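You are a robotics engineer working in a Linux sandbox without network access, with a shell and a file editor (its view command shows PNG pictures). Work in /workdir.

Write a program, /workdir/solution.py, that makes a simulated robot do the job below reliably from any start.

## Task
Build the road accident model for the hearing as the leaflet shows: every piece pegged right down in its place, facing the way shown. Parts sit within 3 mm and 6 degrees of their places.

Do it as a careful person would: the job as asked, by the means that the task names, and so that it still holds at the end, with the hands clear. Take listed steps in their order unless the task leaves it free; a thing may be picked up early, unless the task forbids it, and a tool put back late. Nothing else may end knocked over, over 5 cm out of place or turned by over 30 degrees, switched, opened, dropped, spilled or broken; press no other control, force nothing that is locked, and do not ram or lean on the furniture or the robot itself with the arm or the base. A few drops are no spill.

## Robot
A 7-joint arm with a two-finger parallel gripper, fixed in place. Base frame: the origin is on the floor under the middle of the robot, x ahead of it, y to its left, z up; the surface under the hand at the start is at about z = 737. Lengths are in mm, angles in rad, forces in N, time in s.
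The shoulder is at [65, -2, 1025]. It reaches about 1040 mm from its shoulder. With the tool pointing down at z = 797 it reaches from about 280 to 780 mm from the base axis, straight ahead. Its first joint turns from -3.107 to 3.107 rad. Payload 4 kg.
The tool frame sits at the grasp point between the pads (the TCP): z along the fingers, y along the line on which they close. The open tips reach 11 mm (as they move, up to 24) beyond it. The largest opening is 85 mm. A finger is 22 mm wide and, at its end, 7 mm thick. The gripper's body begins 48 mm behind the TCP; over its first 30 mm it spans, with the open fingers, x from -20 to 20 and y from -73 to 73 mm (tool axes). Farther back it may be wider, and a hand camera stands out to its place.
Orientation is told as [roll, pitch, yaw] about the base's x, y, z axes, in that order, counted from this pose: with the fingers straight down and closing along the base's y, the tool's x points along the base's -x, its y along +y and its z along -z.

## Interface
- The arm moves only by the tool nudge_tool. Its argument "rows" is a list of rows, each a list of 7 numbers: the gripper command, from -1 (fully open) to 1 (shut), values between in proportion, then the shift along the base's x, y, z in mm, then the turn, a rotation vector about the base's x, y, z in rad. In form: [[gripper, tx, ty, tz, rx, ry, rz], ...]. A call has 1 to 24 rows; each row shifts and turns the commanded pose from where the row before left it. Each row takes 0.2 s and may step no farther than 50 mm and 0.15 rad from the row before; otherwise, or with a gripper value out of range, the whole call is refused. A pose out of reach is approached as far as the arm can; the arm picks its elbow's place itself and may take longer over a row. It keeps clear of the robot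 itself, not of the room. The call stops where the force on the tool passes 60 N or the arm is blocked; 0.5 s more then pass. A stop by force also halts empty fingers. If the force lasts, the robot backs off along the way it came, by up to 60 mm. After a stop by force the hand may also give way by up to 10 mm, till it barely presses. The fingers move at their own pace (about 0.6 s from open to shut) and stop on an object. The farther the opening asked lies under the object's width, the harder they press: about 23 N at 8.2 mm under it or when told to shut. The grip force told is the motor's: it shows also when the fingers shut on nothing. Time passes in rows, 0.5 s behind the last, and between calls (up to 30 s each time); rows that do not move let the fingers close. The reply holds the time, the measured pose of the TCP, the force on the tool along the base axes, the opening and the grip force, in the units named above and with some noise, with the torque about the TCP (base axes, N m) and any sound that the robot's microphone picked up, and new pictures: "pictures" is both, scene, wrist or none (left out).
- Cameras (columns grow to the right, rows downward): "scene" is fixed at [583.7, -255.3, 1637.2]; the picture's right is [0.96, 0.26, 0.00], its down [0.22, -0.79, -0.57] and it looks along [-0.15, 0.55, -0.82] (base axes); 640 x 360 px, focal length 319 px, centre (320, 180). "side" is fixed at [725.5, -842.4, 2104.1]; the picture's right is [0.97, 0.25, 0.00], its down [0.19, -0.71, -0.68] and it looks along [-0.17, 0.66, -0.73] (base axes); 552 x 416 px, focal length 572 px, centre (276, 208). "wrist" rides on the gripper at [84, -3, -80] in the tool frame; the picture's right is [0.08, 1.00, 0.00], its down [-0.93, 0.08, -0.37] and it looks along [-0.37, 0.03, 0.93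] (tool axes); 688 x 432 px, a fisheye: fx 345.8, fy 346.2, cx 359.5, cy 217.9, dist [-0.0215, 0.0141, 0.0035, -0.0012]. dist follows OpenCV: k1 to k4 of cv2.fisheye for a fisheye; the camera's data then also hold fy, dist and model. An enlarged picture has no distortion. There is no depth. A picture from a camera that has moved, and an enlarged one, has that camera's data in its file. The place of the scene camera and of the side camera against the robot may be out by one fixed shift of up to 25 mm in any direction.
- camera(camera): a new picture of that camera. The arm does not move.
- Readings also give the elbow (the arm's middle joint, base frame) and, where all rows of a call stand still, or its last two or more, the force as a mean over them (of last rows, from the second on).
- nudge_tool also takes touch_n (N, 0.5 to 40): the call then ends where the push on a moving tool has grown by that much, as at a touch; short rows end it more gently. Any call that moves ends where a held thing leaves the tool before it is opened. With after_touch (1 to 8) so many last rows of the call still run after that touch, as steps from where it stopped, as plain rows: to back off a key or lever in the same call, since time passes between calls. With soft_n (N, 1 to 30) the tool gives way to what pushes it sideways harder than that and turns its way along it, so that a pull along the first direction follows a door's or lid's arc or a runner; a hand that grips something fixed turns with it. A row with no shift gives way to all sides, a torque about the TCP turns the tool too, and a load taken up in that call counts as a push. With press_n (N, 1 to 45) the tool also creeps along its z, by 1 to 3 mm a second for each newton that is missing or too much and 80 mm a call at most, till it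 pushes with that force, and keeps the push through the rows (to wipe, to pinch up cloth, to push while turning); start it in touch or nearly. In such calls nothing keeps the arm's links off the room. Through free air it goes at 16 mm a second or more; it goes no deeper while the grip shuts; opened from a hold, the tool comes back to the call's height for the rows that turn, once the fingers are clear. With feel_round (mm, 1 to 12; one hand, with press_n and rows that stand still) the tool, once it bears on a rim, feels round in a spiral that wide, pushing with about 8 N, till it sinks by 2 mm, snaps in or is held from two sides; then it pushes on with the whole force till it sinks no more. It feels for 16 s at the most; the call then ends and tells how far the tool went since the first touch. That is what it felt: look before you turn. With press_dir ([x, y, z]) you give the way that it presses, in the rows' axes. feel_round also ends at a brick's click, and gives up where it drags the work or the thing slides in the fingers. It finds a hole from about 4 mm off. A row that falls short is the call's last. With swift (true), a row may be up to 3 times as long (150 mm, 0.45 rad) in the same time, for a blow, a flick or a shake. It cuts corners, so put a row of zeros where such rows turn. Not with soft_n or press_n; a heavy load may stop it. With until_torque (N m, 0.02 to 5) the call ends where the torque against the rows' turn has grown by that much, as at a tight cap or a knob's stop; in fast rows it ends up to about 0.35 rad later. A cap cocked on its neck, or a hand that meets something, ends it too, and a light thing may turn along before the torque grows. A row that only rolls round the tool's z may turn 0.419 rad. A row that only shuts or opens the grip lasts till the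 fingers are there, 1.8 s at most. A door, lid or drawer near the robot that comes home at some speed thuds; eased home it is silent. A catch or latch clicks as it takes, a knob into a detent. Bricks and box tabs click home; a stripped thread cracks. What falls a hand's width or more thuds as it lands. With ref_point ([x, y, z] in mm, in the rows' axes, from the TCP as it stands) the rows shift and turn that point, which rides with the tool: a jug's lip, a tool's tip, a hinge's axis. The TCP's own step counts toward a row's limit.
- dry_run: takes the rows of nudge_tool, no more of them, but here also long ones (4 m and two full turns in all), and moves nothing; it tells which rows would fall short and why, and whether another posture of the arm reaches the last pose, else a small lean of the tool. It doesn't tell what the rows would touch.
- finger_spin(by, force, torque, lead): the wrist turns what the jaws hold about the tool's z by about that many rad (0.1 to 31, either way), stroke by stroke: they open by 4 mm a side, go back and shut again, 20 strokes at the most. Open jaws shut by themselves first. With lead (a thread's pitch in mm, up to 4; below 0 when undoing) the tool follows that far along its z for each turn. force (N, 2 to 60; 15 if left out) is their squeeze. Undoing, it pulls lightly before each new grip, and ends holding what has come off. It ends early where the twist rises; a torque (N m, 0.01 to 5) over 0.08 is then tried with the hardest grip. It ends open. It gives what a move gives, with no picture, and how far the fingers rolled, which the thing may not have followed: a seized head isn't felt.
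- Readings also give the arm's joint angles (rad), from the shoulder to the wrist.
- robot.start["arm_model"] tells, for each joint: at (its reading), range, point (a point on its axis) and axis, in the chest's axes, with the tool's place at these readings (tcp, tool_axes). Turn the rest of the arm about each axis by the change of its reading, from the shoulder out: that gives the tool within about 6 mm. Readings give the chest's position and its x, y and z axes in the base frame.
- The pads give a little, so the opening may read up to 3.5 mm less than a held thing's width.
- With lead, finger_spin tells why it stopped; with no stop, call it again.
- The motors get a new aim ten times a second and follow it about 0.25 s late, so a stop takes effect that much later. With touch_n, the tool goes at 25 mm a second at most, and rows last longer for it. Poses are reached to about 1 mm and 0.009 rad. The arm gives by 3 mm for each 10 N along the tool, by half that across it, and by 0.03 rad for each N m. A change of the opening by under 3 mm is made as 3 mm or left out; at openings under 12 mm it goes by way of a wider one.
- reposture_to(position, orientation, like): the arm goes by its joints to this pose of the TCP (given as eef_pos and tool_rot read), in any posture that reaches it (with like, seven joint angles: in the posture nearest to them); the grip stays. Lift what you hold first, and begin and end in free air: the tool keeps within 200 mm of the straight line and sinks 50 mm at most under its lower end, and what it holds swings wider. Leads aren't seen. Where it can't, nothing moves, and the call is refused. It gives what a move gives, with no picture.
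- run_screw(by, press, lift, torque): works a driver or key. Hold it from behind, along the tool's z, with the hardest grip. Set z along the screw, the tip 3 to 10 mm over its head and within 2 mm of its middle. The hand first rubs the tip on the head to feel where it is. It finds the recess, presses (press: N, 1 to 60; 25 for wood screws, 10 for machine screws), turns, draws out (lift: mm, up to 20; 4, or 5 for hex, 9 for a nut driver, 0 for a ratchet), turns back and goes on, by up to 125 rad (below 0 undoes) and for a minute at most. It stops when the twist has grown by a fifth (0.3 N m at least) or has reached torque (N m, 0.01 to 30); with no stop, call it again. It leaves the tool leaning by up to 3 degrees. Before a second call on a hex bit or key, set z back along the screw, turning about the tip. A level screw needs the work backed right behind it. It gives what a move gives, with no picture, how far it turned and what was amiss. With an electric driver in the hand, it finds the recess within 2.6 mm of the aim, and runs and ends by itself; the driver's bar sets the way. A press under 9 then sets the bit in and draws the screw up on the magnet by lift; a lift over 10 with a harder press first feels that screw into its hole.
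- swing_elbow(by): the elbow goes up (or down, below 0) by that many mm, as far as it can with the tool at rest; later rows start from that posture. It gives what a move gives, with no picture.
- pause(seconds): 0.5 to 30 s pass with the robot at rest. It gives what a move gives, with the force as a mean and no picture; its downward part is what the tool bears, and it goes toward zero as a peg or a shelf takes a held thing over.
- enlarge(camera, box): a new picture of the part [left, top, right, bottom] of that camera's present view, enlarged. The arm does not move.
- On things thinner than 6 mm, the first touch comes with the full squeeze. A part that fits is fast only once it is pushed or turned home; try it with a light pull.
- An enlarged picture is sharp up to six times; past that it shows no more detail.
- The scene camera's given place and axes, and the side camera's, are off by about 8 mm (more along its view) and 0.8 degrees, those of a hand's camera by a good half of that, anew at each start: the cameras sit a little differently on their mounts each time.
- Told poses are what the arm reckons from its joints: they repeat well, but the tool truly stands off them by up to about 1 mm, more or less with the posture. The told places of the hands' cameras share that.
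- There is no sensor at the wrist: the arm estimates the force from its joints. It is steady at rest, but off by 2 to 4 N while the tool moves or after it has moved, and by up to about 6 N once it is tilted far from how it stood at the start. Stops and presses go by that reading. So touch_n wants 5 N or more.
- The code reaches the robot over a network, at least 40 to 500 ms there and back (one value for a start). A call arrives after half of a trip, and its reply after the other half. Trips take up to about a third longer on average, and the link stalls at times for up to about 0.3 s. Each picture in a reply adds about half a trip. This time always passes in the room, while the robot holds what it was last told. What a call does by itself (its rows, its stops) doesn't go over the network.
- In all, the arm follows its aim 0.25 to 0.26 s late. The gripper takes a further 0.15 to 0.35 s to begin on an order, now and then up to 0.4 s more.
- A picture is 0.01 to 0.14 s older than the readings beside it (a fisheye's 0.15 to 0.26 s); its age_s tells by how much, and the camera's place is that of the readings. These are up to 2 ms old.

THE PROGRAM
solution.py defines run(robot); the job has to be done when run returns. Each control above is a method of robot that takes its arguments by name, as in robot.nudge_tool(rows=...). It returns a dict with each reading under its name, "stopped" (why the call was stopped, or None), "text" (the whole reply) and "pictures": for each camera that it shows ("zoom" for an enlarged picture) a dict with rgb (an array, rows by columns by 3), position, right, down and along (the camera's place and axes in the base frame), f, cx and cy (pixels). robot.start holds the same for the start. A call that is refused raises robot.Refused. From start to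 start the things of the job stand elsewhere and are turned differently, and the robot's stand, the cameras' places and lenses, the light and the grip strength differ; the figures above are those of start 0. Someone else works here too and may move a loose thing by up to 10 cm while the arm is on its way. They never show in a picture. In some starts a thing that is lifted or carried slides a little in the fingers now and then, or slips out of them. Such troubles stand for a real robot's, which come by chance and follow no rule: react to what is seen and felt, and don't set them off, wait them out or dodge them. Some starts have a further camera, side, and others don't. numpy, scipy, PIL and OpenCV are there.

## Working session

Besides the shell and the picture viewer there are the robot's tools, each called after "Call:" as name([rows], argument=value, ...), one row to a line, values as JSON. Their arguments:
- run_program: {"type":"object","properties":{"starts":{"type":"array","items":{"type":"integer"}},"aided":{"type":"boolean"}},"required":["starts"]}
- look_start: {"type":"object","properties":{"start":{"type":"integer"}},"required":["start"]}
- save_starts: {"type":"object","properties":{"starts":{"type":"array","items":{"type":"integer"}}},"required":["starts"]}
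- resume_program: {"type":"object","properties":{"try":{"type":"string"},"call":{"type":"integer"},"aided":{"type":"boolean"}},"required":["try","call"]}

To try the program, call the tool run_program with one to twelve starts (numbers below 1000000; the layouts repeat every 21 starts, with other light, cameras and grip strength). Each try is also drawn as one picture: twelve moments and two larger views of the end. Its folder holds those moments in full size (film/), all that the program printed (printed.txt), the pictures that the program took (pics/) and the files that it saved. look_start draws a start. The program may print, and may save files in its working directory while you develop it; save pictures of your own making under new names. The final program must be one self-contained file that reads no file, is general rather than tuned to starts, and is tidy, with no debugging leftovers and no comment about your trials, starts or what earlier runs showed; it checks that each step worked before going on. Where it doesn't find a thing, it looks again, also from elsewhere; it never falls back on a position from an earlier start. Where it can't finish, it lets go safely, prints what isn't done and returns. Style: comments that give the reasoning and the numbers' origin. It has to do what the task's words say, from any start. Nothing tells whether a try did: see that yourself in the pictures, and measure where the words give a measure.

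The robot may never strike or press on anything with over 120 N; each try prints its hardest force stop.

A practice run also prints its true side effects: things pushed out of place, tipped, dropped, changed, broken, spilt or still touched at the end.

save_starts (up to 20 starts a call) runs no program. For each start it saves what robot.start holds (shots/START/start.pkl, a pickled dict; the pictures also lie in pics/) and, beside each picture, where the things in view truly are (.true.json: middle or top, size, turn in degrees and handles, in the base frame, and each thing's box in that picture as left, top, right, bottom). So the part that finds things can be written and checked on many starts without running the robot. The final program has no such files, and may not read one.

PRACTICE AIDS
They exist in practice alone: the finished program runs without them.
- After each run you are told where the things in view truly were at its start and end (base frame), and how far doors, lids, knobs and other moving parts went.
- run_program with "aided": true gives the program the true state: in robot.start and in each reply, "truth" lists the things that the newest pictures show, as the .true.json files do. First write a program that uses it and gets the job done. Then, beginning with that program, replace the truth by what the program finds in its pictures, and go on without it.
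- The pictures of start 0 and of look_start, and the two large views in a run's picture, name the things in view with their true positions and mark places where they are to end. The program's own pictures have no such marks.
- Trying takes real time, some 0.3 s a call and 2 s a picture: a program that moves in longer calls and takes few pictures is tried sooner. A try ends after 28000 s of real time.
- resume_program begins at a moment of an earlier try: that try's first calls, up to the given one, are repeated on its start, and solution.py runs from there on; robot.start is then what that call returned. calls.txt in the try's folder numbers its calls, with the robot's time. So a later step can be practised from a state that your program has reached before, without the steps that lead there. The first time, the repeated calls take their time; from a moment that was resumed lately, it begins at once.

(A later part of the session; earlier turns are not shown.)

```bash
cd /workdir && cat src/70_work.py src/80_plan.py
```

```text
# ---------------------------------------------------------------- the workplace

# True poses reach a likeness of 0.6 to 0.95 and false ones 0.4 at most. A board reaches less, as things stand on it.
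RECOGNISED = 0.5
BOARD_RECOGNISED = 0.38


class Piece(Thing):
    """A piece with its place on the board. Its pose is None while unknown; `near` is then where to look first."""

    def __init__(self, name, kind, place):
        super().__init__(kind.shape)
        self.name, self.kind, self.place = name, kind, place
        self.near = None
        self.placed = False

    def lose(self):
        if self.pose is not None:
            self.near, self.pose, self.placed = self.middle, None, False

    def sits_at(self, goal):
        """The task allows 3 mm and 6 degrees; a little of that is left for the measurement's error."""
        miss = inv(goal) @ self.pose
        turned_by = 0 if len(self.kind.twins) > 2 else abs(wrap(yaw_of(miss) - np.array(self.kind.twins))).min()
        return norm(miss[:3, 3]) < 2.5 and turned_by < 4.5 * DEG and miss[2, 2] > np.cos(4.5 * DEG)


class Relief:
    """The height of whatever stands at each place on the table."""

    CELL = 2.0
    CELLS = 800

    def __init__(self, middle, floor, things):
        self.corner = middle[:2] - self.CELL * self.CELLS / 2
        self.floor = floor
        self.maps = {0: np.full((self.CELLS, self.CELLS), floor, np.float32)}
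        parts = [carry(thing.pose, part.points) for thing in things for part in thing.shape.parts]
        for top, points in sorted(((points[:, 2].max(), points) for points in parts), key=first):
            cv2.fillConvexPoly(self.maps[0], cv2.convexHull(self.cells(points)), float(top))

    def cells(self, points):
        return np.clip((points[..., :2] - self.corner) / self.CELL + 0.5, 0, self.CELLS - 1).astype(np.int32)

    def height(self, points, margin=0):
        """The greatest height within `margin` of each point."""
        if margin not in self.maps:
            size = 2 * round(margin / self.CELL) + 1
            self.maps[margin] = cv2.dilate(self.maps[0], cv2.getStructuringElement(cv2.MORPH_ELLIPSE, (size, size)))
        cells = self.cells(points)
        return self.maps[margin][cells[..., 1], cells[..., 0]]

    def clearance(self, poses, points, margin):
        """For each pose of a set of points, by how much the lowest passes over the relief."""
        points = carry_each(poses, points)
        return np.min(points[..., 2] - self.height(points, margin), -1)


class Workplace:
    """What is known of the things on the table, and the ways to look for them."""

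    def __init__(self, robot, arm, camera):
        self.robot, self.arm, self.camera = robot, arm, camera
        kit = make_kit()
        self.pieces = [Piece(name, kit[name], flat(x, y, 0, facing * DEG)) for name, x, y, facing in LEAFLET]
        self.board = Thing(junction_shape())
        self.peg_board_shape = peg_board_shape()
        self.peg_boards = []
        self.level = TABLE_LEVEL + BOARD_THICKNESS

    def known(self, but=None):
        return [piece for piece in self.pieces if piece is not but and piece.pose is not None]

    def sights(self, views, of=None):
        """The pictures, with the pieces that may hide `of`: all, or if its place is known, those not behind it."""
        def in_front(piece, view):
            return of is None or of.pose is None or norm(piece.middle - view.eye) < norm(of.middle - view.eye) + 15

        return [Sight(view, [piece for piece in self.known(of) if in_front(piece, view)]) for view in views]

    def relief(self, but):
        return Relief(self.board.middle, self.level - BOARD_THICKNESS, [self.board, *self.peg_boards, *self.known(but)])

    def move_board(self, pose):
        self.board.pose = pose
        for piece in self.pieces:
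            if piece.placed:
                piece.pose = pose @ piece.place

    def round_about(self, point, bearings):
        """Places on the table at these angles beside a point, as seen from the shoulder, at mid reach."""
        return [np.r_[carry(flat(*self.arm.shoulder, self.arm.bearing(point) + bearing), (640, 0, 0))[:2], self.level]
                for bearing in bearings]

    def overlook(self, shape, point, others):
        """Looks down on half a metre of table for a board; gives its pose or None."""
        plane = flat(*point[:2], self.level)
        roll = np.clip(self.arm.roll(self.arm.pose), -2.2, 2.2)
        views = self.camera.look_at(carry(plane, on_level(300 * circle(8))), 400, [roll], slant=0)
        if not views:
            return None
        seeds = spread_out(plane, (216, 216), 12, np.arange(0, 360, 6) * DEG)
        freedom = STANDING if self.camera.gain is not None else ANY_LEVEL
        score, pose = search(shape, seeds, [Sight(views[0], others)], freedom, slack=8)
        return pose if score > BOARD_RECOGNISED else None

    def hints_of_board(self):
        """Where to look for the junction board: where it was, where a fixed camera sees it, then all round."""
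        if self.board.pose is not None:
            yield self.board.middle
        for name in sorted({"scene", "side"} & set(self.robot.start["pictures"])):
            view = View(self.robot.camera(camera=name)["pictures"][name])
            seeds = spread_out(flat(400, 0, self.level), (450, 800), 25, np.arange(0, 360, 8) * DEG)
            score, pose = search(self.board.shape, seeds, [Sight(view)], ANY_LEVEL, slack=16, breadth=48)
            if score > BOARD_RECOGNISED:
                yield pose[:3, 3]
        yield from self.round_about(self.arm.pose[:3, 3], (0, -0.5, 0.5, -1, 1, -1.5, 1.5))

    def calibrate(self, board):
        """Finds the hand camera's mounting error, its colour balance and the level of the boards.

        Five well different views of the holes tell an error of the mount from one of the board."""
        sightings = []
        side = np.sign(self.arm.roll(self.arm.pose))
        for roll, slant, distance in ((2.2, 0, 380), (1.1, 0.5, 280), (0, 0.3, 330), (-1.1, 0.5, 280), (-2.2, 0.1, 300)):
            for view in self.camera.look_at(carry(board, 1.15 * HOLES), distance, [side * roll], slant):
                sightings.append(sight_holes(view, search(self.board.shape, board[None], [Sight(view)], FREE, 8, 8)[1]))
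        if len(sightings) < 4 or min(len(numbers) for _, numbers, _ in sightings) < 6:
            return False
        correction, board, misfit = solve_mount(sightings, board)
        if misfit > 0.4:  # about 0.15 mm when all is well
            return False
        self.camera.correction, self.level = correction, board[2, 3]
        self.camera.gain = white_balance([view for view, _, _ in sightings], board)
        self.move_board(board)
        return True

    def measure_board(self, views, pose, reach=2.5):
        """Follows the board near a pose. The arm's own error of up to 1 mm changes with its posture;
        measuring from the posture in which a piece goes in takes it out."""
        sights = self.sights(views)
        pose = fit(self.board.shape, flat(*pose[:2, 3], self.level, yaw_of(pose)), sights, NUDGED, reach)
        found = likeness(self.board.shape, pose, sights) > BOARD_RECOGNISED
        if found:
            self.move_board(pose)
        return found

    def find_board(self):
        for hint in self.hints_of_board():
            pose = self.overlook(self.board.shape, hint, [])
            if pose is None:
                continue
            if self.camera.gain is None:
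                if self.calibrate(pose):
                    return
            else:
                self.move_board(pose)
                if self.measure_board(self.camera.look_at(self.board.surroundings(10), 340), pose):
                    return
        raise Trouble("the junction board was not found")

    def survey(self):
        """Finds the boards, and the pieces that stand pegged on the peg boards."""
        waiting = [piece for piece in self.pieces if not piece.placed]
        for piece in waiting:
            piece.lose()
        self.find_board()
        self.peg_boards, pictures = [], []
        for point in self.round_about(self.board.middle, (-0.6, 0.6, -0.9, 0.9, -0.3, 0.3, -1.3, 1.3)):
            pose = self.overlook(self.peg_board_shape, point, [self.board, *self.peg_boards])
            if pose is not None:
                self.peg_boards.append(Thing(self.peg_board_shape, pose))
                pictures.append(self.camera.look_at(self.peg_boards[-1].surroundings(15) + 35 * UP, 310))
            if len(self.peg_boards) == 2:
                break
        for piece in waiting:
            # Pairs of holes run along a peg board's edges; a single peg turns freely.
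            yaws = np.arange(0, 360 / len(piece.kind.twins), 90 if len(piece.kind.pegs) == 2 else 30) * DEG
            found = [search(piece.shape, spread_out(board.pose, PEG_BOARD_HALF - 15, 4.5, yaws),
                            self.sights(views), STANDING) for board, views in zip(self.peg_boards, pictures)]
            score, pose = max(found, key=first, default=(0, None))
            piece.pose = pose if score > RECOGNISED else None

    def confirm(self, piece, views):
        """Follows a piece that should lie where it is thought to; tells whether it does."""
        sights = self.sights(views, piece)
        pose = fit(piece.shape, piece.pose, sights, STANDING, pivot=flat(*piece.middle))
        found = likeness(piece.shape, pose, sights) > RECOGNISED
        if found:
            piece.pose = pose
        return found

    def examine(self, piece):
        """Measures a piece's whole pose from three sides, also trying it turned round; loses it if it is not there."""
        sights = self.sights(self.camera.look_at(piece.surroundings(25), 240), piece)
        about_middle = frame(None, piece.shape.middle)
        turns = [about_middle @ frame(axes) @ inv(about_middle) for axes in Rotation.create_group("O").as_matrix()]
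        seeds = np.array([shifted(piece.pose @ change, shift)
                          for change in turns for shift in itertools.product(range(-8, 9, 4), repeat=3)])
        pose = fit(piece.shape, piece.pose, sights, FREE)
        score, pose = max([(likeness(piece.shape, pose, sights), pose), search(piece.shape, seeds, sights, FREE, 3, 48)],
                          key=first)
        piece.pose = pose if score > RECOGNISED else None

    def hunt(self, piece, point):
        """Looks round a point for a piece lying in any way; tells whether it was found."""
        plane = flat(*point[:2])
        views = self.camera.look_at(carry(plane, on_level(190 * circle(8), self.level)), 340, slant=0.4)
        if views:
            rests = [np.eye(4)] + piece.kind.rests
            seeds = spread_out(plane, (150, 150), 6, np.arange(0, 360, 15) * DEG, rests)
            seeds[:, 2, 3] += self.relief(piece).height(carry_each(seeds, [piece.kind.weight_at])[:, 0])
            score, pose = search(piece.shape, seeds, self.sights(views), FREE, slack=4, breadth=80)
            if score > 0.3:  # a doubtful find is still worth a closer look
                piece.pose = pose
                self.examine(piece)
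        return piece.pose is not None

    def find(self, piece):
        """Looks for a lost piece: where it was last, on the peg boards, then all over the table."""
        if piece.near is not None and self.hunt(piece, piece.near):
            return
        self.survey()
        places = [carry(self.board.pose, (x, y, 0)) for x in range(-500, 501, 250) for y in (-125, 125)]
        start = self.board.middle if piece.near is None else piece.near
        for point in sorted(places, key=lambda place: norm(place - start)):
            if piece.pose is not None or self.hunt(piece, point):
                return
        raise Trouble("it was not found")

    def inspect(self):
        """Checks the whole model from three sides; a doubtful piece gets a closer look before it counts as wrong."""
        views = self.camera.look_at(self.board.surroundings(20) + 30 * UP, 340)
        if not self.measure_board(views, self.board.pose):
            self.find_board()
            views = self.camera.look_at(self.board.surroundings(20) + 30 * UP, 340)
        for piece in [piece for piece in self.pieces if piece.placed]:
            sights, goal = self.sights(views, piece), self.board.pose @ piece.place
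            score, piece.pose = search(piece.shape, spread_out(goal, (0, 0), 1, np.arange(4) * np.pi / 2),
                                       sights, STANDING, 2, 32)
            if score < RECOGNISED or not piece.sits_at(goal):
                self.examine(piece)
                piece.near = goal[:3, 3]
                piece.placed = piece.pose is not None and piece.sits_at(goal)


# ---------------------------------------------------------------- planning

PLAY = 12.0  # how much wider than a piece the fingers open round it; it is found to about 1 mm
HOVER = 28.0  # height from which a piece is aimed: its pegs, and room for having slid in the fingers
STEEPEST = 72 * DEG  # the hand's greatest lean

# Where on the pads a piece is taken: across the finger, back from its tip, and the reluctance to do so.
PAD_SPOTS = [(0, 12, 0), (0, 6, 0.3), (0, 2, 1.2), (8, 3, 1.8), (-8, 3, 1.8)]

# Arrays over the ways to hold a piece: the tool's pose in the piece's axes, the opening, and a cost.
Grasps = collections.namedtuple("Grasps", "tools widths costs")
# A way to set a piece down: its pose when let go and when at rest, a cost, and whether its pegs go into holes.
Stop = collections.namedtuple("Stop", "release rest cost pegged")


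@functools.lru_cache(maxsize=None)
def hand_points(width, eye):
    """Points all over the hand, opened round a piece; the finger tips also shut on it, as they then reach farther."""
    hand = gripper_shape(min(width + PLAY, FULL_OPENING), eye)
    faces = [(a + b) / 2 for part in hand.parts if len(part.points) == 8 for a, b in itertools.combinations(part.points, 2)]
    return np.vstack([hand.hull, gripper_shape(width).hull, hand.marks, faces])


@functools.lru_cache(maxsize=None)
def grasps_of(kind, eye):
    """Each grip from every direction round its closing line, as far as the hand keeps off the piece."""
    rows = []
    foot = on_level(7 * circle(8), 4.5)
    for (closing, middle, width, reluctance), side in itertools.product(kind.grips, SIDES):
        hand = gripper_shape(width + 2, eye)
        ahead = ACROSS_X if closing[2] else -UP
        square = frame(np.c_[np.cross(side * closing, ahead), side * closing, ahead], middle)
        for angle, (across, back, cost) in itertools.product(np.arange(0, 360, 6) * DEG, PAD_SPOTS):
            tool = square @ frame(turn([0, angle, 0])) @ frame(None, (across, 0, back - tip_reach(width)))
            if hand.gap(carry(inv(tool), kind.shape.marks[::5])).min() > 0:
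                # A post is aimed by its foot, so the camera should see that.
                hidden = kind.shape.hides(carry(tool, eye), foot).mean() if len(kind.pegs) == 1 else 0
                rows.append((tool, width, reluctance + cost + 2 * hidden))
    return Grasps(*map(np.array, zip(*rows)))


def releases_of(kind):
    """Ways to lay a piece down on the plane z = 0: in a firm rest, or tipped but so that it falls back into that."""
    stops = []
    for rest, twin in itertools.product(kind.rests, kind.twins):
        rest = kind.lying(rest[:3, :3] @ turn(UP * twin))
        tipped = []
        for axis in [side * way for way in np.eye(3) for side in SIDES if abs(rest[2, :3] @ way) < 0.7]:
            poses = [kind.lying(rest[:3, :3] @ turn(axis * angle * DEG)) for angle in range(0, 50, 5)]
            heights = carry_each(poses, [kind.weight_at])[:, 0, 2]
            # It falls back as long as its centre of weight has been rising; 10 degrees of that are kept in hand.
            rising = np.cumprod(np.diff(heights) > 0).sum()
            tipped.append([Stop(poses[k], rest, 0.3 * k, False) for k in range(rising - 1)])
        if all(tipped):
            stops += tipped[0][:1] + [stop for series in tipped for stop in series[:0:-2] if len(kind.pegs) == 2]
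    return stops


class Planner:
    """Chooses how to take a piece and where to put it next, so that it gets to its place at the least cost.

    Where no one grasp serves at both ends, the piece is set down on the way and taken anew."""

    REGRASP = 5.0  # the cost of that; leaning by 30 degrees or nearing a joint's stop costs about 1

    def __init__(self, workplace, piece):
        self.workplace, self.arm, self.piece = workplace, workplace.arm, piece
        self.relief = workplace.relief(piece)
        self.eye = tuple(workplace.camera.mounts[0][:3, 3].round())

    def hand_costs(self, hands, widths):
        """The cost of each of these poses of the hand, with its way in and a short lift."""
        lean = np.arccos(np.clip(-hands[:, 2, 2], -1, 1))
        costs = np.where(lean < STEEPEST, 0.8 * lean + 1.5 * lean ** 2, np.inf)
        some = np.isfinite(costs)
        poses = hands[some]
        costs[some] += self.arm.strain(np.array([poses, backed_off(poses), flat(0, 0, HOVER) @ poses])).max(0)
        for width in np.unique(widths):
            some = np.nonzero(np.isfinite(costs) & (widths == width))[0]
            points = hand_points(width, self.eye)
            low = (hands[some, 2, :3] @ points.T).min(1) + hands[some, 2, 3] < self.relief.floor + 2
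            costs[some[low]], some = np.inf, some[~low]
            costs[some] += np.where(self.relief.clearance(hands[some], points, 2) > 2, 0, np.inf)
            costs[some] += np.clip(1 - self.relief.clearance(hands[some], points, 8) / 4, 0, 1.5)
        return costs

    def costs_at(self, poses, grasps):
        return np.array([self.hand_costs(pose @ grasps.tools, grasps.widths) for pose in poses])

    def has_room(self, pose):
        body = self.piece.shape.marks[self.piece.shape.marks[:, 2] > 2]
        return self.relief.clearance([pose], body, 4)[0] > -1

    def spare_holes(self):
        places = [self.piece.place] + [flat(x, y, 0, facing * DEG) for x, y, facing in SPARE_PLACES]
        yaws = (0, np.pi)
        if len(self.piece.kind.pegs) == 1:
            places[1:] = [place @ flat(*PEG_PAIR[0]) for place in places[1:]]
            yaws = np.arange(0, 360, 30) * DEG
        poses = [self.workplace.board.pose @ place @ flat(0, 0, 0, yaw) for place in places for yaw in yaws]
        return [Stop(pose, pose, 0, True) for pose in poses if self.has_room(pose)]

    def free_spot(self):
        """A level place on one of the boards, far from the pieces and at about 520 mm, where the hand leans best."""
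        boards = [self.workplace.board, *self.workplace.peg_boards]
        spots = np.vstack([spread_out(board.pose, board.shape.box[-1, :2] - 55, 10, [0])[:, :3, 3] for board in boards])
        room = np.min([np.full(len(spots), 110)] + [piece.shape.gap(carry(inv(piece.pose), spots + 20 * UP))
                                                    for piece in self.workplace.known(self.piece)], 0)
        reach = norm((spots - self.arm.shoulder)[:, :2], axis=1)
        return flat(*spots[np.argmax(room + 3 * np.minimum(room, 70) - 0.3 * abs(reach - 520)), :2], self.workplace.level)

    def lying_places(self):
        spot, stops = self.free_spot(), releases_of(self.piece.kind)
        planes = [spot @ flat(0, 0, 0, yaw * DEG) for yaw in range(0, 360, 45)]
        return [Stop(plane @ stop.release, plane @ stop.rest, stop.cost + 3, False) for plane in planes for stop in stops]

    def onward(self, grasps, entry):
        """The number of the best of these grasps, which cost `entry` to take, and the next stop with it."""
        home = self.workplace.board.pose @ self.piece.place
        goals = [home @ flat(0, 0, 0, twin) for twin in self.piece.kind.twins]
        stops = [Stop(goal, goal, 0, True) for goal in goals]
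        costs = entry + self.costs_at(goals, grasps)
        every = grasps_of(self.piece.kind, self.eye)
        for more_stops, worth_it in ((self.spare_holes, 2 * self.REGRASP), (self.lying_places, 1e9)):
            if costs.min() > worth_it:
                stops += more_stops()
                put = self.costs_at([stop.release for stop in stops], every)
                take = self.costs_at([stop.rest for stop in stops], every) + every.costs
                pause = np.array([stop.cost + self.REGRASP for stop in stops])
                # What is left to do from each stop, by up to four more grasps.
                left = np.where(np.arange(len(stops)) < len(goals), 0, np.inf)
                for _ in range(4):
                    left = np.minimum(left, pause + (take + (put + left[:, None]).min(0)).min(1))
                put = put if grasps is every else self.costs_at([stop.release for stop in stops], grasps)
                costs = entry + put + left[:, None]
        if costs.min() == np.inf:
            return None, None
        stop, number = np.unravel_index(costs.argmin(), costs.shape)
        return number, stops[stop]

    def plan_pick(self):
        """The hand's pose at the piece, the piece's pose in the hand, the opening, and the next stop.

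        At the edge of its reach the hand may have to lean a little along the closing line;
        the piece then squares itself between the pads as it comes out."""
        grasps = grasps_of(self.piece.kind, self.eye)
        skews = np.array([0, -4, 4, -7, 7, -10, 10, -14, 14, -19, 19]) * DEG
        pads = frame(None, 12 * UP)
        hands = np.array([self.piece.pose @ grasps.tools @ pads @ frame(turn([skew, 0, 0])) @ inv(pads) for skew in skews])
        costs = np.array([self.hand_costs(poses, grasps.widths) + 25 * abs(skew) for poses, skew in zip(hands, skews)])
        if costs.min() == np.inf:
            raise Trouble("the fingers cannot get at it")
        number, stop = self.onward(grasps, costs.min(0) + grasps.costs)
        if stop is None:
            raise Trouble("there is no way to turn it upright")
        return hands[costs[:, number].argmin(), number], inv(grasps.tools[number]), grasps.widths[number], stop

    def travel_level(self, start, goal, held, width):
        """The TCP's level at which the hand and the piece pass 20 mm clear of everything."""
        points = np.vstack([hand_points(width, self.eye), carry(held, self.piece.shape.marks[::3])])
        level = max(start[2, 3], goal[2, 3])
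        while True:
            way = self.arm.way(self.arm.raised(start, level), self.arm.raised(goal, level), 12)
            if self.relief.clearance(way, points, 20).min() > 20:
                return level
            level += 5
```

```bash
cd /workdir && cat src/90_job.py src/rec.py src/trace.py; cat dv.py t6.py tr.py
```

```text
# ---------------------------------------------------------------- the job

# Between the pads a piece can slide along the tool's x and z and turn about its y, and hardly else.
HELD = np.array([15, 0.5, 15, 0.015, 0.4, 0.015])


class Builder:
    """Takes the pieces to their places one by one, checking each step."""

    def __init__(self, robot):
        self.arm = Arm(robot)
        self.camera = HandCamera(robot, self.arm)
        self.workplace = Workplace(robot, self.arm, self.camera)
        self.held = None  # the pose, in the tool's axes, of the piece in the hand
        self.width = FULL_OPENING - PLAY

    def check_grip(self):
        """The pads give, so the opening may read up to 3.5 mm under the piece's width."""
        if not max(self.width - 4.5, 2) < self.arm.opening < self.width + 4.5:
            raise Trouble("it is not between the pads")

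    def look_in_hand(self, piece, stop):
        """Measures, in one picture, how the piece sits in the fingers and where the board under it is.

        Tells whether the board was seen where it should be."""
        self.check_grip()
        piece.pose = self.arm.pose @ self.held
        around = carry(stop.release, on_level(70 * circle(8))) if stop.pegged else piece.middle
        view = self.camera.close_up(np.vstack([piece.surroundings(8), around]))
        sights, expected = [Sight(view)], view.tool @ self.held
        slides = np.array([view.tool @ frame(turn([0, pitch * DEG, 0]), (x, 0, z)) @ self.held
                           for x in range(-12, 13, 2) for z in range(-12, 17, 2) for pitch in range(-30, 31, 2)])
        starts = best_distinct(piece.shape, slides, rough_likeness(piece.shape, slides, sights, 1.2), 3, 4)
        poses = [fit(piece.shape, start, sights, HELD, 1.5, view.tool) for start in (expected, *starts)]
        # Of poses that look alike, the one nearest to the expected is the most likely.
        score, pose = max(((likeness(piece.shape, pose, sights) - 0.004 * norm((pose - expected)[:3, 3]), pose)
                           for pose in poses), key=first)
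        if score > 0.35:
            piece.pose, self.held = pose, inv(view.tool) @ pose
        return not stop.pegged or self.workplace.measure_board([view], self.workplace.board.pose)

    def pick(self, piece):
        """Takes a piece, looking at it from high up and again from close by; gives its next stop."""
        arm, workplace = self.arm, self.workplace
        hand, held, self.width, stop = Planner(workplace, piece).plan_pick()
        grasp = inv(piece.pose) @ hand
        arm.opening_asked = FULL_OPENING
        if workplace.confirm(piece, self.camera.look_at(piece.surroundings(20), 230, [arm.roll(hand)], 0.35)):
            arm.opening_asked = min(self.width + PLAY, FULL_OPENING)
            arm.go(arm.raised(backed_off(piece.pose @ grasp), CLEAR_LEVEL))
            arm.creep(backed_off(piece.pose @ grasp))
            if workplace.confirm(piece, [self.camera.close_up(piece.surroundings(10))]):
                arm.creep(piece.pose @ grasp)
                arm.grip(0)
                self.held = held
                if abs(turn_of(grasp @ held)).max() < DEG:
                    self.held = shifted(held, (inv(arm.pose) @ piece.pose - held)[:3, 3] * [1, 0, 1])
                # Pegs come out along their own line, anything else straight up.
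                along = (arm.pose @ held)[:3, 2]
                arm.go(shifted(arm.pose, 14 * (along if along[2] > 0.9 else UP)), pace=4)
                self.check_grip()
                return stop
        workplace.survey()
        raise Trouble("it was not where it had been seen")

    def carry_over(self, piece, stop):
        """Carries the piece to above its stop."""
        arm = self.arm
        goal = shifted(stop.release, HOVER * UP) @ inv(self.held)
        level = Planner(self.workplace, piece).travel_level(arm.pose, goal, self.held, self.width)
        arm.rise(level)
        arm.go(arm.raised(goal, level), pace=30, rest=2)

    def peg_in(self, piece, stop):
        """Carries the piece to its holes, aims it by sight and presses it home."""
        arm, board = self.arm, self.workplace.board
        place = inv(board.pose) @ stop.release
        self.carry_over(piece, stop)
        if not self.look_in_hand(piece, stop):
            piece.lose()
            self.camera.lowest = CLEAR_LEVEL + 2 * piece.shape.radius
            self.workplace.find_board()
            stop = stop._replace(release=board.pose @ place)
            self.carry_over(piece, stop)
        for _ in range(4):
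            arm.creep(shifted(board.pose @ place, HOVER * UP) @ inv(self.held))
            self.look_in_hand(piece, stop)
            arm.creep(shifted(board.pose @ place, (PEG_LENGTH + 5) * UP) @ inv(self.held))
            self.look_in_hand(piece, stop)
            goal = board.pose @ place
            miss = (goal - piece.pose)[:3, 3]
            arm.move(shifted(arm.pose, miss * [1, 1, 0]))
            # The arm gives by 3 mm for each 10 N, so aiming 4 mm too deep presses the piece home.
            arm.move(shifted(arm.pose, (miss[2] - 4) * UP), pace=2.5, touch_n=8)
            if (inv(goal) @ arm.pose @ self.held)[2, 3] > 2:
                arm.send([np.zeros(6)] * 3, press_n=12, feel_round=3, press_dir=[0, 0, -1])
            self.look_in_hand(piece, stop)
            goal = board.pose @ place
            if carry(inv(goal) @ piece.pose, piece.kind.pegs)[:, 2].max() < 2.5:
                break
            arm.go(shifted(arm.pose, 12 * UP), pace=4)
        self.let_go()
        piece.pose = goal
        view = self.camera.close_up(piece.surroundings(45))
        self.workplace.measure_board([view], board.pose)
        if not self.workplace.confirm(piece, [view]) or not piece.sits_at(board.pose @ place):
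            piece.near = piece.middle
            self.workplace.examine(piece)

    def lay_down(self, piece, stop):
        """Lowers the piece till it touches, and lets it settle."""
        self.carry_over(piece, stop)
        self.look_in_hand(piece, stop)
        self.arm.creep(shifted(stop.release, 10 * UP) @ inv(self.held))
        self.arm.move(shifted(self.arm.pose, -11 * UP), pace=2, touch_n=6)
        piece.pose = stop.rest
        piece.lose()
        self.let_go()

    def let_go(self):
        self.held, self.camera.lowest = None, CLEAR_LEVEL
        self.arm.grip(self.width + PLAY)
        self.arm.move(backed_off(self.arm.pose), pace=8, rest=1)

    def get_clear(self, piece):
        """After trouble: sets down what the hand still holds, notes where to look for it, and withdraws."""
        if self.held is not None:
            self.arm.send([np.zeros(6)] * 3)
            if self.arm.opening > 3:
                self.arm.move(shifted(self.arm.pose, (TABLE_LEVEL - self.arm.pose[2, 3]) * UP), pace=20, touch_n=7)
            piece.pose = self.arm.pose @ self.held
            piece.lose()
            self.let_go()
        self.arm.move(self.arm.raised(self.arm.pose, CLEAR_LEVEL), pace=15)

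    def bring(self, piece):
        """Works on one piece till it is seen in its place; a fallen one may need several grasps."""
        for _ in range(10):
            if piece.pose is None:
                self.workplace.find(piece)
            piece.placed = piece.sits_at(self.workplace.board.pose @ piece.place)
            if piece.placed:
                return
            try:
                stop = self.pick(piece)
                (self.peg_in if stop.pegged else self.lay_down)(piece, stop)
            except Trouble as trouble:
                print(f"{piece.name}: {trouble}")
                self.get_clear(piece)

    def build(self):
        pieces = self.workplace.pieces
        self.workplace.survey()
        for _ in range(2):
            for piece in pieces:
                if not piece.placed:
                    self.bring(piece)
            self.workplace.inspect()
            if all(piece.placed for piece in pieces):
                return


def run(robot):
    builder = Builder(robot)
    try:
        builder.build()
    except Trouble as trouble:
        print(f"Stopped: {trouble}.")
    left = [piece.name for piece in builder.workplace.pieces if not piece.placed]
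    print(f"Not in place: {', '.join(left)}." if left else "The model is built.")


import pickle as _pk, time as _tm
np.set_printoptions(suppress=True,precision=2,linewidth=170)
def _strip(r): return {k:({c:{a:b for a,b in p.items() if a!='rgb'} for c,p in v.items()} if k=='pictures' else v) for k,v in r.items()}
class Rec:
    def __init__(s,robot): s._r=robot; s.start=robot.start; s.Refused=robot.Refused; s.log=[('start',{},_strip(robot.start))]
    def __getattr__(s,name):
        f=getattr(s._r,name)
        def call(**k):
            try: r=f(**k)
            except s.Refused as e: s.log.append((name,k,str(e))); raise
            s.log.append((name,k,_strip(r))); return r
        return call
def recorded(job):
    def run(robot):
        r=Rec(robot); t=_tm.process_time()
        try: job(r)
        finally: _pk.dump(r.log,open('rec.pkl','wb')); print('cpu %.0f calls %d'%(_tm.process_time()-t,len(r.log)))
    return run


_TR=[];_ST={}
def _t(*a):
    r=_ST['robot'];_TR.append(f"{len(r.log)-1} "+' '.join(str(x) for x in a))
def _w(cls,name,post):
    f=getattr(cls,name)
    def g(self,*a,**k):
        pre=dict(self.__dict__)
        try: r=f(self,*a,**k)
        except Trouble as e:
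            _t('!!',name,e);raise
        m=post(self,pre,r,*a,**k)
        if m is not None: _t(name,m)
        return r
    setattr(cls,name,g)
_lk=likeness;_LK=[]
def likeness(*a):
    _LK.append(_lk(*a));return _LK[-1]
def _p(P): return 'None' if P is None else f"{P[:3,3].round(1)}{(turn_of(P)/DEG).round(1)}"
def _q(P): return 'None' if P is None else f"{P[:3,3].round()} yaw {yaw_of(P)/DEG:.0f} up {P[2,:3].round(2)}"
_ln=lambda P: round(np.arccos(min(1,-P[2,2]))/DEG)
_w(Arm,'send',lambda s,pre,r,*a,**k: f"{r[:70]} z{s.pose[2,3]} o{s.opening} {list(k)}" if r else None)
_w(Arm,'grip',lambda s,pre,r,o: f"{s.opening} F{s.force}" if o==0 else None)
_w(Workplace,'calibrate',lambda s,pre,r,b: f"{r} {_q(s.board.pose)}")
_w(Workplace,'survey',lambda s,pre,r: f"{[_q(b.pose)[:25] for b in [s.board]+s.peg_boards]} missing {[p.name for p in s.pieces if p.pose is None]}")
_w(Workplace,'confirm',lambda s,pre,r,p,v: f"{r} {_LK[-1]:.2f} "+(_p(inv(s.board.pose@p.place)@p.pose) if norm((s.board.pose@p.place-p.pose)[:3,3])<20 else _q(p.pose)[:26]))
_w(Workplace,'hunt',lambda s,pre,r,p,pt: f"{r} at {pt.round()}")
_w(Workplace,'examine',lambda s,pre,r,p: f"{p.name} {max(_LK[-7:]):.2f} {_q(p.pose)}")
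_w(Workplace,'inspect',lambda s,pre,r: ' '.join(f"{p.name[:3]}:{norm((s.board.pose@p.place-p.pose)[:3,3]):.1f}" if p.placed else p.name+':NO' for p in s.pieces))
_w(Planner,'plan_pick',lambda s,pre,r: f"== {s.piece.name} w{r[2]} lean {_ln(r[0])}>{_ln(r[3].release@inv(r[1]))} skew {norm(turn_of(inv(s.piece.pose)@r[0]@r[1]))/DEG:.0f} to {(inv(s.workplace.board.pose)@r[3].release)[:2,3].round()} pegged {r[3].pegged}")
_w(Builder,'look_in_hand',lambda s,pre,r,p,st: f"{max(_LK[-5:-1]):.2f}/{_LK[-1]:.2f} slid {(s.held-pre['held'])[:3,3].round(1)} {turn_of(s.held@inv(pre['held']))[1]/DEG:.1f} at {_p(inv(s.workplace.board.pose@p.place)@p.pose)}")
_run=run
@recorded
def run(robot):
    _ST['robot']=robot
    try: _run(robot)
    finally: open('trace.txt','w').write('\n'.join(_TR)+'\n')
    robot.camera(camera='scene')
import os
os.environ['OMP_NUM_THREADS']=os.environ['OPENBLAS_NUM_THREADS']='1'
from lib import *
import pickle,sys,time,glob
np.set_printoptions(suppress=True,precision=2,linewidth=170)
def mk(d):
    v=View.__new__(View);v.__dict__.update(d)
    if v.rgb.ndim<3: v.rgb=cv2.imdecode(v.rgb,1)
    v.rgb=v.rgb.astype(np.float32);return v
def load(run):
    L,c,m=pickle.load(open(f'runs/{run}/log.pkl','rb'));return L,c,m
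def sheet(ims,n,s,fn='m.png',labels=None):
    ims=[cv2.resize(np.clip(i,0,255).astype(np.uint8),(s,s*i.shape[0]//i.shape[1]),interpolation=cv2.INTER_AREA) for i in ims]
    h=max(i.shape[0] for i in ims);ims=[np.pad(i,((0,h-i.shape[0]),(0,0),(0,0))) for i in ims]
    for i,l in zip(ims,labels or []): cv2.putText(i,str(l),(2,12),0,.45,(255,0,255),1)
    while len(ims)%n: ims.append(ims[0]*0)
    cv2.imwrite(fn,np.vstack([np.hstack(ims[i:i+n]) for i in range(0,len(ims),n)])[:,:,::-1])
class Pic(dict):
    def __missing__(s,k):
        if k=='rgb': return cv2.imread(s['file'])[:,:,::-1]
        raise KeyError(k)
def rec(run):
    d=glob.glob(f'runs/{run}')[0];L=pickle.load(open(d+'/rec.pkl','rb'));F={}
    for f in sorted(glob.glob(d+'/pics/*.png'),key=lambda f:int(f.split('/')[-1].split('_')[0])): F.setdefault(f.split('_')[-1][:-4],[]).append(f)
    for n,k,r in L:
        if isinstance(r,dict):
            for c in r.get('pictures',{}): r['pictures'][c]=Pic(r['pictures'][c],file=F[c].pop(0))
    return L
def draw(v,things,crop=None,size=440):
    im=(255*(v.rgb/255)**.8).astype(np.uint8);k,c=1,v.size/2;W=tuple(v.size)
    if crop is not None:
        uv=v.project(crop);c=(uv.max(0)+uv.min(0))/2;k=size/(np.ptp(uv,axis=0).max()*1.25);W=(size,size)
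        im=cv2.warpAffine(im,np.c_[np.eye(2)*k,size/2-k*c],W,flags=cv2.INTER_CUBIC)
    for (S,pose),col in zip(things,itertools.cycle([(0,255,255),(255,0,255),(255,255,0)])):
        for p in ((v.project(carry(pose,S.marks[S.outline(carry(inv(pose),v.eye))]))-c)*k+np.array(W)/2).round().astype(int):
            if 0<=p[0]<W[0] and 0<=p[1]<W[1]: im[p[1],p[0]]=col
    return im
def survey(s):
    L=rec(f'009_start{s}');tags,c,m,board=pickle.load(open(f'runs/009_start{s}/tags.pkl','rb'));V=[];T={}
    for n,k,r in L:
        for t in r.get('truth',[]): T[t['name'],round(t['centre'][1]>330)]=t
        if n=='enlarge':
            v=View(r['pictures']['zoom'],c);v.tool=v.told@inv(m);V.append(v)
    return tags,V,board,list(T.values())
cv2.setNumThreads(1)
def par(f,xs):
    import multiprocessing as mp
    with mp.Pool(2,maxtasksperchild=1) as p:
        for r in p.imap(f,xs):
            if r is not None: print(r,flush=True)
SS=(0,1,2,7,8,9,10,11,12,13,14,15)
from dv import *
import types
from tr import truth
def world(s):
    r=types.SimpleNamespace(start=pickle.load(open(f'shots/{s}/start.pkl','rb')));B=Builder(r);W=B.workplace;T=truth(s)
    for t in T:
        if t['name']=='junction board': W.level=t['centre'][2]+9;W.board.pose=flat(*t['centre'][:2],W.level,t['yaw']*DEG)
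    for t in T:
        n=t['name'].replace('model ','');p=flat(*t['centre'][:2],W.level,t['yaw']*DEG)@flat(0,{'shop':3.5,'street lamp':9}.get(n,0))
        if n=='peg board': W.peg_boards.append(Thing(W.peg_board_shape,p))
        for q in W.pieces:
            if q.name==n and q.pose is None: q.pose=p;break
    return B,W
lean=lambda P: np.arccos(min(1,-P[2,2]))/DEG
def solve(W,p):
    out=''
    for i in range(6):
        try: hand,held,w,stop=Planner(W,p).plan_pick()
        except Trouble as e: return out+f'FAIL {e}'
        sk=norm(turn_of(inv(p.pose)@hand@held))/DEG
        out+=f'w{w:.0f}:{lean(hand):.0f}'+(f'/sk{sk:.0f}' if sk>1 else '')+(f'>{lean(stop.release@inv(held)):.0f}' if p.pose[2,2]<.99 or not stop.pegged else '')+('' if stop.pegged else f'L{stop.cost-3:.1f}');p.pose=stop.rest
        if p.sits_at(W.board.pose@p.place): return out
        out+='+'
    return out+'LOOP'
def f(s):
    B,W=world(s);out=f'{s}:';t0=time.time()
    for p in W.pieces:
        if p.pose is None: out+=' ?';continue
        out+=f' {p.name[:3]} '+solve(W,p);p.pose=W.board.pose@p.place
    return out+f' t{time.time()-t0:.0f}'
if __name__=='__main__': par(f,[int(a) for a in sys.argv[1:]] or range(21))
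import json,glob,pickle,numpy as np
def truth(s):
    out={}
    for f in glob.glob(f'shots/{s}/pics/*.true.json'):
        for t in json.load(open(f))['things']:
            out[(t['name'],tuple(t.get('centre',t.get('top',[]))))]=t
    return list(out.values())
if __name__=='__main__':
  for s in list(range(23))+[42]:
    T=truth(s); d=pickle.load(open(f'shots/{s}/start.pkl','rb'))
    print(s,d['eef_pos'],d['tool_rot'],list(d['pictures']),[ (t['name'][:4],t['centre'],t['yaw']) for t in T if 'board' in t['name'] or 'model' not in t['name']])
  for s in [0,1,2,3,21]:
    T=truth(s)
    print(s)
    for b in T:
        if b['name']=='peg board':
            print(b)
            a=np.radians(b['yaw']);R=np.array([[np.cos(a),np.sin(a)],[-np.sin(a),np.cos(a)]])
            for t in T:
                p=R@(np.array(t['centre'][:2])-b['centre'][:2])
                if 'model' in t['name'] and abs(p).max()<160: print('   ',t['name'],p.round(),(t['yaw']-b['yaw']+180)%360-180,t['size'],t['foot_top_z'])
```

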